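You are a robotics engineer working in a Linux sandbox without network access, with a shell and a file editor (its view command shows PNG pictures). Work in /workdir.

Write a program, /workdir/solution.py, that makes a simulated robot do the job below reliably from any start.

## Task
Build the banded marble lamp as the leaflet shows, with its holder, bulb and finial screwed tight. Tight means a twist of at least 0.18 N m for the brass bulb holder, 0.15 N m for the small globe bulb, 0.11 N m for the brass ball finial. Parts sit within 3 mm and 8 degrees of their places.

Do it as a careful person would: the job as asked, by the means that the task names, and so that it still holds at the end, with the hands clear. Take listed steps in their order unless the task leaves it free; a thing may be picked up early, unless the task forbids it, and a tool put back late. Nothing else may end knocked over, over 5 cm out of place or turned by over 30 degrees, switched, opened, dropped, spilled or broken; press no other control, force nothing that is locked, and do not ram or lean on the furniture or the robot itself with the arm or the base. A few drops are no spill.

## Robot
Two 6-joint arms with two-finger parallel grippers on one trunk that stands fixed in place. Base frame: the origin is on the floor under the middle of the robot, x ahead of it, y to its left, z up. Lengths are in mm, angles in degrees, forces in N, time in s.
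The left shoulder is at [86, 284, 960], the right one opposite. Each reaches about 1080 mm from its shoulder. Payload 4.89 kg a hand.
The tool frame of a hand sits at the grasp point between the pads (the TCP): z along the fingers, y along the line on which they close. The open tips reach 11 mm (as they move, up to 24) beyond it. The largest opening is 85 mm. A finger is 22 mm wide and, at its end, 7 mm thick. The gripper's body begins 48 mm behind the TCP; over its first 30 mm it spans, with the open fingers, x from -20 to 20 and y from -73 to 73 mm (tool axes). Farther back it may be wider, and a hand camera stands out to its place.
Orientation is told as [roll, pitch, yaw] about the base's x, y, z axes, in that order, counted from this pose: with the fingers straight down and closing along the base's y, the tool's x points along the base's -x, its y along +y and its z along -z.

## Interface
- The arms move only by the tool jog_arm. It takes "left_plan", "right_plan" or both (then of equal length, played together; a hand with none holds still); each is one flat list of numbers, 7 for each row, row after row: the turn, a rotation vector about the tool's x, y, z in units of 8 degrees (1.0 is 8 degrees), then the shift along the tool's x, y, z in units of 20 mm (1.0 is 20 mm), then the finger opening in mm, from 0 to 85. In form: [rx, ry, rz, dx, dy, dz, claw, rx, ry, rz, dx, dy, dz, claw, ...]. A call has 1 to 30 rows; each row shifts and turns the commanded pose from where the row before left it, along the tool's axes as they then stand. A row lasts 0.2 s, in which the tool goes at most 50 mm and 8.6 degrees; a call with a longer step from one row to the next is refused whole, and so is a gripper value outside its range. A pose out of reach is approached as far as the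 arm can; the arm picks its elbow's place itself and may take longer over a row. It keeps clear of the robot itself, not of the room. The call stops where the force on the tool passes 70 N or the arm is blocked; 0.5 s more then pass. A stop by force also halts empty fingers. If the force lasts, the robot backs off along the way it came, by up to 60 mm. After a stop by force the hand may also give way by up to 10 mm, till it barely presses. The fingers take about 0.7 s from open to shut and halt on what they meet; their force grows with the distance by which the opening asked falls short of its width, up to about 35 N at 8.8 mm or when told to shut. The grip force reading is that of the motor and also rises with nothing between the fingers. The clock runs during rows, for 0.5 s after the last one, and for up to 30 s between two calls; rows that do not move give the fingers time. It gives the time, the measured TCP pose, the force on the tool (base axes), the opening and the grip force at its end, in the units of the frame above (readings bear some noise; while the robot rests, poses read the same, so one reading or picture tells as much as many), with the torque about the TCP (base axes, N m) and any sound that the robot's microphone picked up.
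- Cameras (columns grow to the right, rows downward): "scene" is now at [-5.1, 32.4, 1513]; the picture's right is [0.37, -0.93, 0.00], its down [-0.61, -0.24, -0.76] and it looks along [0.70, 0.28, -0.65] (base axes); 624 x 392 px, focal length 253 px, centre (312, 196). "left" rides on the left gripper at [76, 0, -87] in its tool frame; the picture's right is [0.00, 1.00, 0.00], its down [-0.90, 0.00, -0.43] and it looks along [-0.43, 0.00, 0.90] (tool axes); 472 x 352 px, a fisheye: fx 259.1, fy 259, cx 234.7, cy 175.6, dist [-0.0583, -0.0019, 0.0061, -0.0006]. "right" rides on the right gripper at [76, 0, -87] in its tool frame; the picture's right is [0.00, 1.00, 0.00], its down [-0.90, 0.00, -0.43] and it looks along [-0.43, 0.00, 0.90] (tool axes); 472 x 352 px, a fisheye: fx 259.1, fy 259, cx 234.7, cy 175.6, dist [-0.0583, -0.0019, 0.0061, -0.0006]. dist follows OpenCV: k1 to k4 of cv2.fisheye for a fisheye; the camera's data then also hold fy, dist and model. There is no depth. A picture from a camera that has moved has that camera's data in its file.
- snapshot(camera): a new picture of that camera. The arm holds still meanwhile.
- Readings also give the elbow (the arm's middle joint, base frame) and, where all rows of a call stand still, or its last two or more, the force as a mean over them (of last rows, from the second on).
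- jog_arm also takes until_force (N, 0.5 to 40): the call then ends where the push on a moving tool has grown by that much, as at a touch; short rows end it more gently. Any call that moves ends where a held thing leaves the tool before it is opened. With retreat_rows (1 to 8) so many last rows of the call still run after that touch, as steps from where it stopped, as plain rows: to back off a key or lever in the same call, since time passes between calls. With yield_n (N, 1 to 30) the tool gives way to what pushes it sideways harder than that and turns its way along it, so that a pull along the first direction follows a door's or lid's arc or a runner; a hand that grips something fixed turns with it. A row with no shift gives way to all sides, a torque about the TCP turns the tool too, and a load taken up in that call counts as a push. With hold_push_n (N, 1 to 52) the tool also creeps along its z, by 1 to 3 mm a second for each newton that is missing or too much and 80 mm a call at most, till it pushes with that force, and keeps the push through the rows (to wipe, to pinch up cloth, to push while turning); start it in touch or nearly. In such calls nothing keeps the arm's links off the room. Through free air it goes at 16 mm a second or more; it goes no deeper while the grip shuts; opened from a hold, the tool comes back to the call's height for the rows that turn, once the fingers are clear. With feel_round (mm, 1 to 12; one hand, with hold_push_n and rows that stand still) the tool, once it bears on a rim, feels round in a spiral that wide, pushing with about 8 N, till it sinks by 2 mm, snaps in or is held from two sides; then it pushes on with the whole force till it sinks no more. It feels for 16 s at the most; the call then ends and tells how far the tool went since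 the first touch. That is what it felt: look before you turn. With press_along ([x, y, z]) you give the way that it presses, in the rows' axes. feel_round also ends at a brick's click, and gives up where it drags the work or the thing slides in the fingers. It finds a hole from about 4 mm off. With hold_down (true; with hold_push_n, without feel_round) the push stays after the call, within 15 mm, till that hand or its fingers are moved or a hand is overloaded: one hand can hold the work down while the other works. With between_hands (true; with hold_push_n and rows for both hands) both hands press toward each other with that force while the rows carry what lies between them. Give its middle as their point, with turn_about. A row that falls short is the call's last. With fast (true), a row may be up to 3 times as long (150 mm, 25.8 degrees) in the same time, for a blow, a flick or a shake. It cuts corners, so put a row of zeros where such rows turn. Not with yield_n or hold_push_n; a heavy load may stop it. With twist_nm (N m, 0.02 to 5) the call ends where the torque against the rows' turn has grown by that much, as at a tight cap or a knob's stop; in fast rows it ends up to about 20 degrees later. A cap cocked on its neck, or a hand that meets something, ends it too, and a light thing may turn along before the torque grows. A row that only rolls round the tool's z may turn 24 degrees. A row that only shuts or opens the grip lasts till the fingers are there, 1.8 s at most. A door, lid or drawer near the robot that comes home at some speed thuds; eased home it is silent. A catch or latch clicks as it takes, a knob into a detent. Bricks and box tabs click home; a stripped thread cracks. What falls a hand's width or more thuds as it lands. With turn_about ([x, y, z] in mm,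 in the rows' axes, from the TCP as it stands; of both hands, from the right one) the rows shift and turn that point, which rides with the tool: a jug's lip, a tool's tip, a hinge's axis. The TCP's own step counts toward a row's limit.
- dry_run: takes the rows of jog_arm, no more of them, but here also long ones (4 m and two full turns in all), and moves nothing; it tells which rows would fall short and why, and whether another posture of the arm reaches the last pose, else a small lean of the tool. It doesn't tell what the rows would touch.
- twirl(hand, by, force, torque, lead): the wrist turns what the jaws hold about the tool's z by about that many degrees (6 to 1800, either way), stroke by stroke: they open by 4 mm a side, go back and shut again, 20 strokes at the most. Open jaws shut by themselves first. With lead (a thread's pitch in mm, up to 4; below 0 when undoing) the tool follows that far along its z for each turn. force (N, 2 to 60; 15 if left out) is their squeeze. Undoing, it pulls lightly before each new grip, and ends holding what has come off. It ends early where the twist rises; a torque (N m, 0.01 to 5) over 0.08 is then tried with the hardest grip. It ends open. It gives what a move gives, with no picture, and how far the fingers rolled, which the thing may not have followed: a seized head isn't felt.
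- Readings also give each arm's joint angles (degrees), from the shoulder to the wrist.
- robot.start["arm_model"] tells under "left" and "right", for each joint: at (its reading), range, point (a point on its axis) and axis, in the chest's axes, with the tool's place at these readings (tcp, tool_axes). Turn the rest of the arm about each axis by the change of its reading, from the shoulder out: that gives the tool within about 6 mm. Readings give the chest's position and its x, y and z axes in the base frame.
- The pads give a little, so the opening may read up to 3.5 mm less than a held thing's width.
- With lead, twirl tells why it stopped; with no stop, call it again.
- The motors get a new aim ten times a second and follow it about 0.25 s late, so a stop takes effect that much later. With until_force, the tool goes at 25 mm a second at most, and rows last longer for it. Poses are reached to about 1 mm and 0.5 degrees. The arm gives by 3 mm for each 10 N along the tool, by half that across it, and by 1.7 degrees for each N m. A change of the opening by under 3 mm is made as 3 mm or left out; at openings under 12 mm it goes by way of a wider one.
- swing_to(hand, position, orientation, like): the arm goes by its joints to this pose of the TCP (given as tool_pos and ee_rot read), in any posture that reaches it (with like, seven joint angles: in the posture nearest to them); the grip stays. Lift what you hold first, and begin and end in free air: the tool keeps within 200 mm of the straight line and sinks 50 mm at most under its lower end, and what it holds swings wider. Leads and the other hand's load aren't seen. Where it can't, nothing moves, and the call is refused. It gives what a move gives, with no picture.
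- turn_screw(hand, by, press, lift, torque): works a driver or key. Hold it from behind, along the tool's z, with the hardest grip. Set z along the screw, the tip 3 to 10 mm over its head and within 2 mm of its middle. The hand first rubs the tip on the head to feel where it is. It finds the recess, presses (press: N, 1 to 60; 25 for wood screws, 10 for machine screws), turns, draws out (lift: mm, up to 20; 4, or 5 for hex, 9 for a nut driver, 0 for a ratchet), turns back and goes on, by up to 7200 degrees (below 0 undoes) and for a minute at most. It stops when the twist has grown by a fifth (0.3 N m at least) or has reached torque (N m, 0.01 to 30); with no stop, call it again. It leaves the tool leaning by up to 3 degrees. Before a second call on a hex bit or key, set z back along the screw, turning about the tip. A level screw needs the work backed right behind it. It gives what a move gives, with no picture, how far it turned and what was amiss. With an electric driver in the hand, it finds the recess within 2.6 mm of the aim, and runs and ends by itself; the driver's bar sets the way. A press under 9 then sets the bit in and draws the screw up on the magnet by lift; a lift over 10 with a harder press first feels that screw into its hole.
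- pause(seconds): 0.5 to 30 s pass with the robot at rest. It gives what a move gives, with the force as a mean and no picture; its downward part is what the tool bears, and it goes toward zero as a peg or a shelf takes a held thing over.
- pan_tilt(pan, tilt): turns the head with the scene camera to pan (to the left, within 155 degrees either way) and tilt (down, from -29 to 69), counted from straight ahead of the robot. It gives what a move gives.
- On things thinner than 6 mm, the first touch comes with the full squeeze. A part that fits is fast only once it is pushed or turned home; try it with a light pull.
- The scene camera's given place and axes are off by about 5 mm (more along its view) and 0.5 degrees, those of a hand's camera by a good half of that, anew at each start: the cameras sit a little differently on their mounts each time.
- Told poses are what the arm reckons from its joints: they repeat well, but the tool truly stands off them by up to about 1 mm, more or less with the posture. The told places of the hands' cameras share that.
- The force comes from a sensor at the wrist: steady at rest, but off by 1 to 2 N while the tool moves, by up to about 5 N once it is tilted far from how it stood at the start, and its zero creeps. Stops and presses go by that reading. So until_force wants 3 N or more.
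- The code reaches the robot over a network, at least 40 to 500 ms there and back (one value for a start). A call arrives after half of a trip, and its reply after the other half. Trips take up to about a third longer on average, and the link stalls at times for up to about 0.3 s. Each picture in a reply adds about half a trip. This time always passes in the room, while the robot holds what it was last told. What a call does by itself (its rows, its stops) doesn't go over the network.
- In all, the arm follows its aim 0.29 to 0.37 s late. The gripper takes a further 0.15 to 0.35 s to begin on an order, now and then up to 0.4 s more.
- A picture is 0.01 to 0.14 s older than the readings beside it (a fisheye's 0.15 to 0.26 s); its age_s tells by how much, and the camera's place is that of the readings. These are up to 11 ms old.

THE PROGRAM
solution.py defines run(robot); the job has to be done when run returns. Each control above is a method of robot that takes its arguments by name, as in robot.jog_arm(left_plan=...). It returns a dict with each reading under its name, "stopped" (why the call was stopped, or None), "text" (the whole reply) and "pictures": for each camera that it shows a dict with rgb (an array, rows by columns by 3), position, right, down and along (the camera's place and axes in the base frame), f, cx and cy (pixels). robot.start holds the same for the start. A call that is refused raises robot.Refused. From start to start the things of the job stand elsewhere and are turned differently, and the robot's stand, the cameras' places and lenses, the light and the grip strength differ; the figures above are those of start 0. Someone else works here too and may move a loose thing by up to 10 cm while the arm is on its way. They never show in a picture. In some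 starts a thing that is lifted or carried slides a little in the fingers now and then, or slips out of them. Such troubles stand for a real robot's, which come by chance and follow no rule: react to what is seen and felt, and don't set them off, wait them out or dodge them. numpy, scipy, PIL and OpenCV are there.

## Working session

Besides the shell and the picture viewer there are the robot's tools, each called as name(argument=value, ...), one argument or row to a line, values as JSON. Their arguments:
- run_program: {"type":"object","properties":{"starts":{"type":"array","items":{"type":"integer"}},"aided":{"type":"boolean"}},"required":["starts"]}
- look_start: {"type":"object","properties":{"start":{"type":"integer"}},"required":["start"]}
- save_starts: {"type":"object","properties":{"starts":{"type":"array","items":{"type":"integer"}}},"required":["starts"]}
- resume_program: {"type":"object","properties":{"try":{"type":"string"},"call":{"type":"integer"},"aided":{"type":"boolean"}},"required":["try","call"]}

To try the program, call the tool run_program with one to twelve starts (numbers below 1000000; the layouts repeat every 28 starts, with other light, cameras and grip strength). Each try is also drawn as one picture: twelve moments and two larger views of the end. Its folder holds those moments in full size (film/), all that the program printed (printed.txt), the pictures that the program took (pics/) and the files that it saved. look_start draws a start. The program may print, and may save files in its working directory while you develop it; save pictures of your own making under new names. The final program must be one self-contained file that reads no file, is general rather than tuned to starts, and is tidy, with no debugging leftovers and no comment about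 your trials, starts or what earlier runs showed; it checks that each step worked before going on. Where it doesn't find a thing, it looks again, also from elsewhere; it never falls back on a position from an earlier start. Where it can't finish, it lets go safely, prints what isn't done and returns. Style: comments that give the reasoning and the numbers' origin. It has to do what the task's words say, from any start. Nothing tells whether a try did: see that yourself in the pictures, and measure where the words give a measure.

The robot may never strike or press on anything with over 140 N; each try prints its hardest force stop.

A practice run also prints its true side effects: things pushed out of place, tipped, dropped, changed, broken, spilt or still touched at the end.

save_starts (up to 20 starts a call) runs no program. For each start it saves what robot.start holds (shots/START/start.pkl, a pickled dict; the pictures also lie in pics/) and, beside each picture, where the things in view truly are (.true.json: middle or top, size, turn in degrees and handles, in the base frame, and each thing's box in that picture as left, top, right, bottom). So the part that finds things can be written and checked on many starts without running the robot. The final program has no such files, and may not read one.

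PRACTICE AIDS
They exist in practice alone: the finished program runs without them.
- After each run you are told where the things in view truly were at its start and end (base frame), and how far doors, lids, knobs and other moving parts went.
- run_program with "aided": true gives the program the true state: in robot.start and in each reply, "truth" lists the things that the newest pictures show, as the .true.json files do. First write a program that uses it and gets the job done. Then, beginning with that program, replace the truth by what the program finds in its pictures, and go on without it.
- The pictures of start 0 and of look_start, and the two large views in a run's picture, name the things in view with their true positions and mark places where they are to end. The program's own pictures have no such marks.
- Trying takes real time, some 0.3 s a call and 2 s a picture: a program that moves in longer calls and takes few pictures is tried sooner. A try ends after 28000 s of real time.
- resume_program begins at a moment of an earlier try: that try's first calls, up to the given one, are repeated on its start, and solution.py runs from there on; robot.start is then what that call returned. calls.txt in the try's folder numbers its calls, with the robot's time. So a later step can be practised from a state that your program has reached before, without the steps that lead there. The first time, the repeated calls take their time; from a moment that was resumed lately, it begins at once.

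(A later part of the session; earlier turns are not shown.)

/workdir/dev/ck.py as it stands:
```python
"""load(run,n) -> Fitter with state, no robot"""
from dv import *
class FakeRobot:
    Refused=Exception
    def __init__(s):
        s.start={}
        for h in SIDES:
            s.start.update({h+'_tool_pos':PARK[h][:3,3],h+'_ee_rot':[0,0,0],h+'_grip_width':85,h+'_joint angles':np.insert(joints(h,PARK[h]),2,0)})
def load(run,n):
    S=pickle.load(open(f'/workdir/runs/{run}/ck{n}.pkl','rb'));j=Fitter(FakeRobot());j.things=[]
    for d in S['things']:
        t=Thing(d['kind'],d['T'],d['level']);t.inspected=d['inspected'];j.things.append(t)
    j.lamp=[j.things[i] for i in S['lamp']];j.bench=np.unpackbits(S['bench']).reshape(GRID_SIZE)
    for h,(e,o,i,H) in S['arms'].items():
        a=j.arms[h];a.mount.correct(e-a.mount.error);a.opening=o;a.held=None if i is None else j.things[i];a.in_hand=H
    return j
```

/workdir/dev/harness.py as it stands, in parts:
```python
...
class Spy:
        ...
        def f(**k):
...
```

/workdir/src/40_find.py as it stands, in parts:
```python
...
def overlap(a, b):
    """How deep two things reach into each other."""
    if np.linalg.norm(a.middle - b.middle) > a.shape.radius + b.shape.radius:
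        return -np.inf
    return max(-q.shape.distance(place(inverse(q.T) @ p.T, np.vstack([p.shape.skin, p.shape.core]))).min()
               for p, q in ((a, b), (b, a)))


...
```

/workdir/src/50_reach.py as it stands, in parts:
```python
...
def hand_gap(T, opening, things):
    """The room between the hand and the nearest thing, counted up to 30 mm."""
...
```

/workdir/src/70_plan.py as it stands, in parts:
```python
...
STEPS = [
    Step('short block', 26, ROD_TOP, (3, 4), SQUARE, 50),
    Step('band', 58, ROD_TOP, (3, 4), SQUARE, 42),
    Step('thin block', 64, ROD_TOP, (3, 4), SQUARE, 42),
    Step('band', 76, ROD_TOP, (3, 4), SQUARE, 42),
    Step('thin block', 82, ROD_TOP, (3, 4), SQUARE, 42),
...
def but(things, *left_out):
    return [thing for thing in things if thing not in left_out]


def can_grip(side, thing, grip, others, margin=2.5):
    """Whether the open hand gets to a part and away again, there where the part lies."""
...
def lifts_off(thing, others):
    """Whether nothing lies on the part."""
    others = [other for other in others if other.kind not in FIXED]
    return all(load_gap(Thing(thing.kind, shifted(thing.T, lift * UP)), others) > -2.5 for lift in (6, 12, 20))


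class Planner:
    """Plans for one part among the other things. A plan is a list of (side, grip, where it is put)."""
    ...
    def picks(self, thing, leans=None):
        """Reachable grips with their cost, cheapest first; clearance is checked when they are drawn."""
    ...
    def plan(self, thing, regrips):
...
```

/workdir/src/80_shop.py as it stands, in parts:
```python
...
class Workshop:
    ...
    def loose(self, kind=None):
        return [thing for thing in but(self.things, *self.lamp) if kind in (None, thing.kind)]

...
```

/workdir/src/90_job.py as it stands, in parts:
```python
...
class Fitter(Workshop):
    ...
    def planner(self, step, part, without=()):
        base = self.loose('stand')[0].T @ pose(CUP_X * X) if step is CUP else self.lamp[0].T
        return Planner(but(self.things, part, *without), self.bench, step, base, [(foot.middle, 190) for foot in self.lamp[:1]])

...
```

```bash
cd /workdir
cd dev; ls ../runs/011_start3/*.pkl; cat > t27.py <<'E'
from ck import *
n=sorted(int(f.split('ck')[-1][:-4]) for f in glob.glob('/workdir/runs/011_start3/ck*'))[-2]
j=load('011_start3',n);print(n)
for t in j.loose(): print(t.kind,t.middle,t.T[:3,2],t.level)
part=j.loose('thin block')[0];sad=j.loose('saddle')[0];step=STEPS[4]
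print(lifts_off(part,but(j.things,part)),lifts_off(sad,but(j.things,sad)),overlap(part,sad))
p=j.planner(step,part,[sad]);print(lifts_off(part,p.others),p.plan(part,0),p.plan(part,1))
P=Planner(but(j.things,sad),j.bench);print([(c,s,g.lean) for c,s,g in P.picks(sad) if can_grip(s,sad,g,P.others)])
for c,s,g in P.picks(sad)[:8]:
    T=sad.T@g.G;print(s,g.lean,hand_gap(T,g.opening,[part]),hand_gap(T,g.opening,but(P.others,part)),hand_gap(T,g.opening,[sad]))
E
python3 t27.py
```

```text
../runs/011_start3/ck111.pkl
../runs/011_start3/ck129.pkl
../runs/011_start3/ck134.pkl
../runs/011_start3/ck163.pkl
../runs/011_start3/ck191.pkl
../runs/011_start3/ck219.pkl
../runs/011_start3/ck28.pkl
../runs/011_start3/ck46.pkl
../runs/011_start3/ck61.pkl
../runs/011_start3/ck77.pkl
../runs/011_start3/ck95.pkl
../runs/011_start3/looks.pkl
191
leaflet [1154.05  373.65  874.5 ] [0. 0. 1.] True
peg board [722.87 468.69 744.02] [-0.  0.  1.] True
stand [ 737.79 -240.35  754.97] [0. 0. 1.] True
shade [884.1  -18.61 794.04] [ 0. -0.  1.] True
harp [ 739.19 -286.48  817.78] [0.02 0.02 1.  ] False
holder [718.22 132.4  754.7 ] [ 0.33 -0.94  0.  ] True
tall block [910.41 312.5  761.99] [-0.  0.  1.] True
bulb [ 738.02 -180.97  787.88] [0. 0. 1.] True
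finial [ 874.94 -159.02  752.15] [-0.37 -0.92  0.12] True
saddle [828.83 428.65 763.35] [-0.02 -0.02  1.  ] False
band [724.48 444.1  761.  ] [-0.  0.  1.] True
thin block [819.7  422.45 745.99] [-0. -0.  1.] True
False True 1.1967645696284528
True [('left', <dv.Grip object at 0x7fa91c6f1b00>, array([[ -0.01,  -1.  ,  -0.  , 730.04],
       [  1.  ,  -0.01,  -0.  , -24.13],
       [  0.  ,  -0.  ,   1.  , 821.99],
       [  0.  ,   0.  ,   0.  ,   1.  ]]))] [('left', <dv.Grip object at 0x7fa91c2c9080>, array([[  0.08,   1.  ,  -0.  , 820.  ],
       [ -1.  ,   0.08,  -0.  , 210.  ],
       [  0.  ,   0.  ,   1.  , 740.  ],
       [  0.  ,   0.  ,   0.  ,   1.  ]])), ('left', <dv.Grip object at 0x7fa90317b460>, array([[ -0.01,  -1.  ,  -0.  , 730.04],
       [  1.  ,  -0.01,  -0.  , -24.13],
       [  0.  ,  -0.  ,   1.  , 821.99],
       [  0.  ,   0.  ,   0.  ,   1.  ]]))]
[]
left 0 1.5752143451340999 30.0 6.999999999999886
left 1 1.8184720096625 30.0 6.99999999999989
left 2 1.747703671254726 28.484328740349078 6.999999999999886
left 0 1.5752143451340999 30.0 6.999999999999886
left 1 1.5536454767775467 30.0 6.999999999999886
left 2 1.458055366060762 30.0 6.999999999999886
left 3 1.2932373002843178 25.72140190168048 6.999999999999886
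left 4 1.0674559454865857 8.38587565517804 6.999999999999886
```

```bash
cd /workdir; wc -l src/*; ls dev; ls runs | tail -30
```

```text
  235 src/10_geom.py
   69 src/20_parts.py
  309 src/30_cam.py
  267 src/40_find.py
  223 src/50_reach.py
   96 src/60_arm.py
  245 src/70_plan.py
  157 src/80_shop.py
  253 src/90_job.py
 1854 total
build.sh
ck.py
dv.py
e1.py
e2.py
e3.py
e4.py
e5.py
geo0.pkl
geo1.py
geo2.py
harness.py
kin.py
lg.sh
lk.py
m0.pkl
map.py
map2.py
t1.py
t10.py
t11.py
t12.py
t13.py
t14.py
t15.py
t16.py
t17.py
t18.py
t19.py
t2.py
t20.py
t21.py
t22.py
t23.py
t24.py
t25.py
t26.py
t27.py
t3.py
t4.py
t5.py
t6.py
t6b.py
t7.py
t8.py
t9.py
vlib.py
x_h.py
x_stack.py
x_t.py
xlib.py
007_start10
007_start11
007_start2
007_start3
007_start4
007_start5
007_start6
007_start7
007_start8
007_start9
008_start16
009_start0
009_start12
009_start22
010_start0
010_start12
010_start22
010_start3
011_start0
011_start12
011_start22
011_start3
012_start0
013_start0
014_start0
015_start0
016_start0
017_start0
018_start0
019_start0
```

```bash
cd /workdir; cat src/00* src/10_geom* src/20_parts* 2>/dev/null
```

```text
import functools
import itertools

import cv2
import numpy as np
from scipy.spatial import ConvexHull
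from scipy.spatial.distance import cdist
from scipy.spatial.transform import Rotation

cv2.setNumThreads(1)

# ======================================================================================
# Geometry. Lengths are in mm, angles in degrees, poses are 4 x 4 matrices.
# ======================================================================================

X, Y, UP = np.eye(3)
TABLE = 740.0  # height of the bench top above the floor


def unit(v):
    v = np.asarray(v, float)
    return v / (np.sqrt((v * v).sum(-1, keepdims=True)) + 1e-12)


def cross(a, b):
    """Cross product along the last axis, without np.cross's overhead."""
    return a[..., [1, 2, 0]] * b[..., [2, 0, 1]] - a[..., [2, 0, 1]] * b[..., [1, 2, 0]]


def turn(axis, degrees):
    return cv2.Rodrigues(np.radians(degrees) * np.asarray(axis, float))[0]


def turn_vector(R):
    return Rotation.from_matrix(R).as_rotvec(degrees=True)


def angle(a, b):
    return np.degrees(np.arccos(np.clip(unit(a) @ unit(b), -1, 1)))


def heading(degrees):
    return np.array([np.cos(np.radians(degrees)), np.sin(np.radians(degrees)), 0.0])


def bearing(v):
    return np.degrees(np.arctan2(v[1], v[0]))


def pose(p=(0, 0, 0), R=np.eye(3)):
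    T = np.eye(4)
    T[:3, :3], T[:3, 3] = R, p
    return T


def inverse(T):
    return pose(-T[:3, :3].T @ T[:3, 3], T[:3, :3].T)


def place(T, points):
    return np.asarray(points, float) @ T[:3, :3].T + T[:3, 3]


def shifted(T, by):
    return pose(T[:3, 3] + by, T[:3, :3])


def turned(T, R, about):
    """T turned by R (base axes) about a point."""
    return pose(about + R @ (T[:3, 3] - about), R @ T[:3, :3])


def align(a, b):
    """The least rotation that takes direction a to direction b."""
    axis = cross(unit(a), unit(b))
    return turn(unit(axis) if axis @ axis > 1e-12 else X, angle(a, b))


def line(a, b, spacing, ends=False):
    """Evenly spaced points on a segment, with or without its ends."""
    a, b = np.asarray(a, float), np.asarray(b, float)
    n = max(1, int(round(np.linalg.norm(b - a) / spacing)))
    t = np.linspace(0, 1, n + 1) if ends else (np.arange(n) + 0.5) / n
    return a + t[:, None] * (b - a)


def circle(n):
    a = (np.arange(n) + 0.5) * 2 * np.pi / n
    return np.column_stack([np.cos(a), np.sin(a), np.zeros(n)])


class Solid:
    """A convex body, kept as the planes that bound it."""

    def __init__(self, corners):
        self.corners = np.asarray(corners, float)
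        self.planes = np.unique(ConvexHull(self.corners).equations.round(4), axis=0)
        self.middle = (self.corners.min(0) + self.corners.max(0)) / 2
        self.radius = np.linalg.norm(self.corners - self.middle, axis=1).max()

    def distance(self, points):
        """Signed distance; a little too small beyond edges, which errs on the safe side."""
        return (self.planes[:, :3] @ points.T + self.planes[:, 3:]).max(0)

    def hides(self, points, eye, grow):
        """Which of the sight lines from the points to the eye pass through the body."""
        at_point = self.planes[:, :3] @ points.T + (self.planes[:, 3:] - grow)
        at_eye = self.planes[:, :3] @ eye + (self.planes[:, 3] - grow)
        t = at_point / (at_point - at_eye[:, None] + 1e-9)
        facing = at_eye > 0
        # A line is inside after crossing the last plane turned from the eye, till it crosses one facing it.
        enter = np.where(at_point[~facing] > 0, t[~facing], 0).max(0, initial=0)
        leave = np.where(at_point[facing] > 0, -1, t[facing]).min(0, initial=1)
        return enter < leave


class Shape:
    """A thing as a union of convex solids, with the contours that a camera sees of it."""

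    def __init__(self, spacing):
        self.spacing = spacing  # between contour samples
        self.solids, self.skin = [], []
        self.creases, self.tubes, self.balls = [], [], []

    def solid(self, corners, skin):
        self.solids.append(Solid(corners))
        self.skin.append(skin)
        return self

    def crease(self, a, b, normal, other_normal):
        tangent = unit(np.subtract(b, a))
        self.creases += [np.r_[p, tangent, normal, other_normal] for p in line(a, b, self.spacing)]

    def ring(self, radius, z, face, at=(0, 0), rim=True):
        """A circle on a face that looks up (face = 1) or down (-1); a rim is seen from the side too."""
        for d in circle(max(10, int(2 * np.pi * radius / self.spacing))):
            self.creases.append(np.r_[np.r_[at, z] + radius * d, cross(UP, d), face * UP, d if rim else face * UP - 0.01 * d])
        return self

    def block(self, low, high, z0, z1, at=(0, 0), hole=0.0):
        """A box or a tapered block: low and high are its (x, y) sizes at z0 and z1."""
        signs = np.array([[1, 1], [-1, 1], [-1, -1], [1, -1]]) / 2
        lower = np.column_stack([signs * low + at, np.full(4, z0)])
        upper = np.column_stack([signs * high + at, np.full(4, z1)])
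        sides = [unit(cross(lower[(i + 1) % 4] - lower[i], upper[i] - lower[i])) for i in range(4)]
        skin = []
        for i in range(4):
            j = (i + 1) % 4
            for a, b, n, m in ((lower[i], lower[j], -UP, sides[i]), (upper[i], upper[j], UP, sides[i]),
                               (lower[i], upper[i], sides[i], sides[i - 1])):
                self.crease(a, b, n, m)
                skin.append(line(a, b, max(8.0, self.spacing), ends=True))
            for z, face in ((z0, -UP), (z1, UP)) if hole else ():
                self.crease(np.r_[signs[i] * hole, z], np.r_[signs[j] * hole, z], face, face - 0.01 * sides[i])
        return self.solid(np.vstack([lower, upper]), np.vstack(skin))

    def cylinder(self, radius, z0, z1, at=(0, 0), ends=(-1, 1), top_radius=None, wall=None):
        radii = (radius, radius if top_radius is None else top_radius)
        a, b = np.r_[at, z0], np.r_[at, z1]
        for face in ends:
            self.ring(radii[face > 0], z1 if face > 0 else z0, face, at)
        self.tubes += [np.r_[p, UP, np.interp(p[2], (z0, z1), radii), side] for p in line(a, b, self.spacing) for side in (-1, 1)]
        rim = circle(max(8, int(radius * 0.6)))
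        skin = [line(a + radii[0] * d, b + radii[1] * d, 12.0, ends=True) for d in rim]
        if wall is None:
            return self.solid(np.vstack([a + radii[0] * circle(16), b + radii[1] * circle(16)]), np.vstack(skin))
        for pair in zip(circle(16), np.roll(circle(16), 1, 0)):
            self.solid([end + r * d for end in (a, b) for r in (radius - wall, radius) for d in pair], np.vstack(skin))
        return self

    def wire(self, points, radius):
        for a, b in zip(np.array(points[:-1], float), np.array(points[1:], float)):
            self.tubes += [np.r_[p, unit(b - a), radius, side] for p in line(a, b, self.spacing) for side in (-1, 1)]
            section = radius * circle(6) @ align(UP, (b - a) * np.sign(b[2] - a[2] + 1e-9)).T
            self.solid(np.vstack([a + section, b + section]), line(a, b, 6.0, ends=True))
        return self

    def ball(self, radius, z):
        self.balls += [np.r_[0, 0, z, radius, d[:2]] for d in circle(int(2 * np.pi * radius / self.spacing))]
        levels = np.radians([-85, -60, -30, 0, 30, 60, 85])
        corners = np.vstack([radius * np.cos(e) * circle(12) + (z + radius * np.sin(e)) * UP for e in levels])
        return self.solid(corners, corners[::2])

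    def done(self, airy):
        """airy: it is all wire and wall, so that the bench shows through it."""
        self.skin = np.unique(np.vstack(self.skin).round(2), axis=0)
        self.creases = np.array(self.creases).reshape(-1, 12)
        self.tubes = np.array(self.tubes).reshape(-1, 8)
        self.balls = np.array(self.balls).reshape(-1, 6)
        self.corners = np.vstack([s.corners for s in self.solids])
        self.middle = (self.corners.min(0) + self.corners.max(0)) / 2
        self.radius = np.linalg.norm(self.corners - self.middle, axis=1).max()
        # Points a few millimetres under the surface: no bench can show where they are.
        half = np.ptp(self.corners, axis=0) / 2
        core = self.middle + (self.skin - self.middle) * np.maximum(1 - 5 / half, 0.3)
        core = self.skin if airy else core[self.distance(core) < -1]
        self.airy = airy
        self.core = core[np.random.default_rng(0).permutation(len(core))[:30]]
        return self

    def distance(self, points):
        return np.min([s.distance(points) for s in self.solids], axis=0)

    def contours(self, eye):
        """Samples of the contour seen from a point, with tangents that have the thing on their right."""
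        c = self.creases
        sight = eye - c[:, :3]
        first, second = (sight * c[:, 6:9]).sum(1), (sight * c[:, 9:]).sum(1)
        # A face at under 6 degrees of grazing shows no edge of its own.
        facing = np.maximum(first, second) > 0.1 * np.linalg.norm(sight, axis=1)
        nearer = np.where((first > second)[:, None], c[:, 6:9], c[:, 9:])
        outward = c[:, 6:9] + c[:, 9:]
        found = [(c[:, :3], c[:, 3:6], outward - (outward * nearer).sum(1, keepdims=True) * nearer, facing)]
        if len(self.tubes):
            t = self.tubes
            sight = eye - t[:, :3]
            across = sight - (sight * t[:, 3:6]).sum(1, keepdims=True) * t[:, 3:6]
            away = np.linalg.norm(across, axis=1, keepdims=True) + 1e-6
            s = np.minimum(t[:, 6:7] / away, 1)
            outward = (s * across + np.sqrt(1 - s * s) * t[:, 7:] * cross(t[:, 3:6], across)) / away
            found.append((t[:, :3] + t[:, 6:7] * outward, t[:, 3:6], outward, away[:, 0] > t[:, 6] + 0.15 * np.linalg.norm(sight, axis=1)))
        if len(self.balls):
            b = self.balls
            away = np.linalg.norm(eye - b[:, :3], axis=1, keepdims=True)
            sight = (eye - b[:, :3]) / away
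            first = unit(cross(sight, np.array([0.01, 0.02, 1.0])))
            outward = b[:, 4:5] * first + b[:, 5:6] * cross(sight, first)
            s = np.minimum(b[:, 3:4] / away, 1)
            points = b[:, :3] + b[:, 3:4] * (s * sight + np.sqrt(1 - s * s) * outward)
            found.append((points, cross(sight, outward), outward, np.ones(len(b), bool)))
        points, tangents, outward, keep = map(np.concatenate, zip(*found))
        sense = np.where((cross(eye - points, tangents) * outward).sum(1) > 0, 1, -1)
        return points[keep], (tangents * sense[:, None])[keep]


# ======================================================================================
# The kit. Sizes are measured on the parts; each frame has z up as the part is fitted
# and its origin in the middle of its underside.
# ======================================================================================

HOLE = 13.0  # the square hole in the blocks, bands and saddle
SLAB, SHOULDER, ROD_TOP = 26.0, 148.0, 163.0  # the foot: top of its slab, square rod, threaded tip
SLEEVE_X, SADDLE_PLATE, SLEEVE_TOP = 35.0, 6.0, 24.0
HARP_WIRE = [(35, 0), (35, 18), (42, 48), (42, 74), (35, 96), (21, 107), (8, 110)]
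HARP_HUB, HARP_TOP = (103.0, 115.0), 130.0
SHADE_RADIUS, SHADE_HEIGHT, WASHER = 75.0, 108.0, (99.0, 102.0)
BOARD, PEG_SEAT = 8.0, 18.0
RIB = 0.8  # the holder's ribs stand out of its body by this
GLOBE, KNOB = 49.5, 26.5  # centres of the bulb's globe and the finial's ball
CUP_X, SOCKET_X, STAND_SEAT = -60.0, 45.0, 12.0  # on the stand


def make_shapes():
    saddle = Shape(3).block((82, 32), (82, 32), 0, SADDLE_PLATE, hole=HOLE)
    harp = Shape(3).cylinder(11, *HARP_HUB).cylinder(3, HARP_HUB[1], HARP_TOP, ends=(1,))
    stand = Shape(5).block((190, 60), (190, 60), 0, STAND_SEAT).cylinder(13.5, STAND_SEAT, 30, (CUP_X, 0), ends=(1,))
    for side in (-1, 1):
        saddle.cylinder(6, SADDLE_PLATE, SLEEVE_TOP, (side * SLEEVE_X, 0), ends=(1,))
        harp.wire([(side * x, 0, z) for x, z in HARP_WIRE], 2.0)
        stand.cylinder(7, STAND_SEAT, 30, (SOCKET_X + side * SLEEVE_X, 0), ends=(1,))
    shade = Shape(6).cylinder(SHADE_RADIUS, 0, SHADE_HEIGHT, wall=1.5).cylinder(13, *WASHER, ends=(1,))
    for k in range(3):
        shade.wire([r * heading(120 * k) + 100.5 * UP for r in (14, 72)], 1.5)
    # The leaflet is an A3 card that leans back by 25 degrees on a prop; its face looks along -x.
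    leaflet, face = Shape(12), np.array([(125, -210, 269), (0, -210, 0), (0, 210, 0), (125, 210, 269)], float)
    for a, b in zip(face, face[1:]):
        leaflet.crease(a, b, unit([-269, 0, 125]), unit([-269, 0, 125]))
    leaflet.solid(np.vstack([face, face[1:3] + 200 * X]), np.vstack([line(face[i - 1], face[i], 15) for i in range(4)]))
    foot = Shape(4).block((110, 110), (110, 110), 0, SLAB).block((12, 12), (12, 12), SLAB, SHOULDER)
    bulb = Shape(2.5).cylinder(3.5, 0, 3.5, ends=(-1,), top_radius=6.5).cylinder(6.7, 3.5, 18, ends=(-1,))
    bulb.cylinder(7.5, 18, 26, ends=(), top_radius=10.5)
    shapes = {
        'foot': foot.cylinder(5, SHOULDER, ROD_TOP, ends=(1,)),
        'short block': Shape(3).block((56, 56), (40, 40), 0, 32, hole=HOLE),
        'band': Shape(3).block((42.2, 42.2), (42.2, 42.2), 0, 6, hole=HOLE),
        'thin block': Shape(3).block((40, 40), (40, 40), 0, 12, hole=HOLE),
        'tall block': Shape(3).block((40, 40), (52, 52), 0, 44, hole=HOLE),
        'saddle': saddle,
        'holder': Shape(2.5).cylinder(14.2, 0, 40),
        'bulb': bulb.cylinder(10.5, 26, 35, ends=(), top_radius=18).ball(22.4, GLOBE),
        'finial': Shape(2).cylinder(10, 0, 12).ball(13.3, KNOB),
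        'harp': harp,
        'shade': shade,
        'leaflet': leaflet,
        'peg board': Shape(8).block((330, 60), (330, 60), 0, BOARD),
        'stand': stand.ring(7.3, 30, 1, (CUP_X, 0), rim=False),
    }
    return {name: shape.done(name in ('harp', 'shade')) for name, shape in shapes.items()}


SHAPES = make_shapes()


class Thing:
    def __init__(self, kind, T, level=True):
        self.kind, self.T, self.shape = kind, T, SHAPES[kind]
        self.level = level  # it lies flat on a known height, so only x, y and yaw are open
        self.score, self.inspected = 0.0, False

    @property
    def middle(self):
        return place(self.T, self.shape.middle)
```

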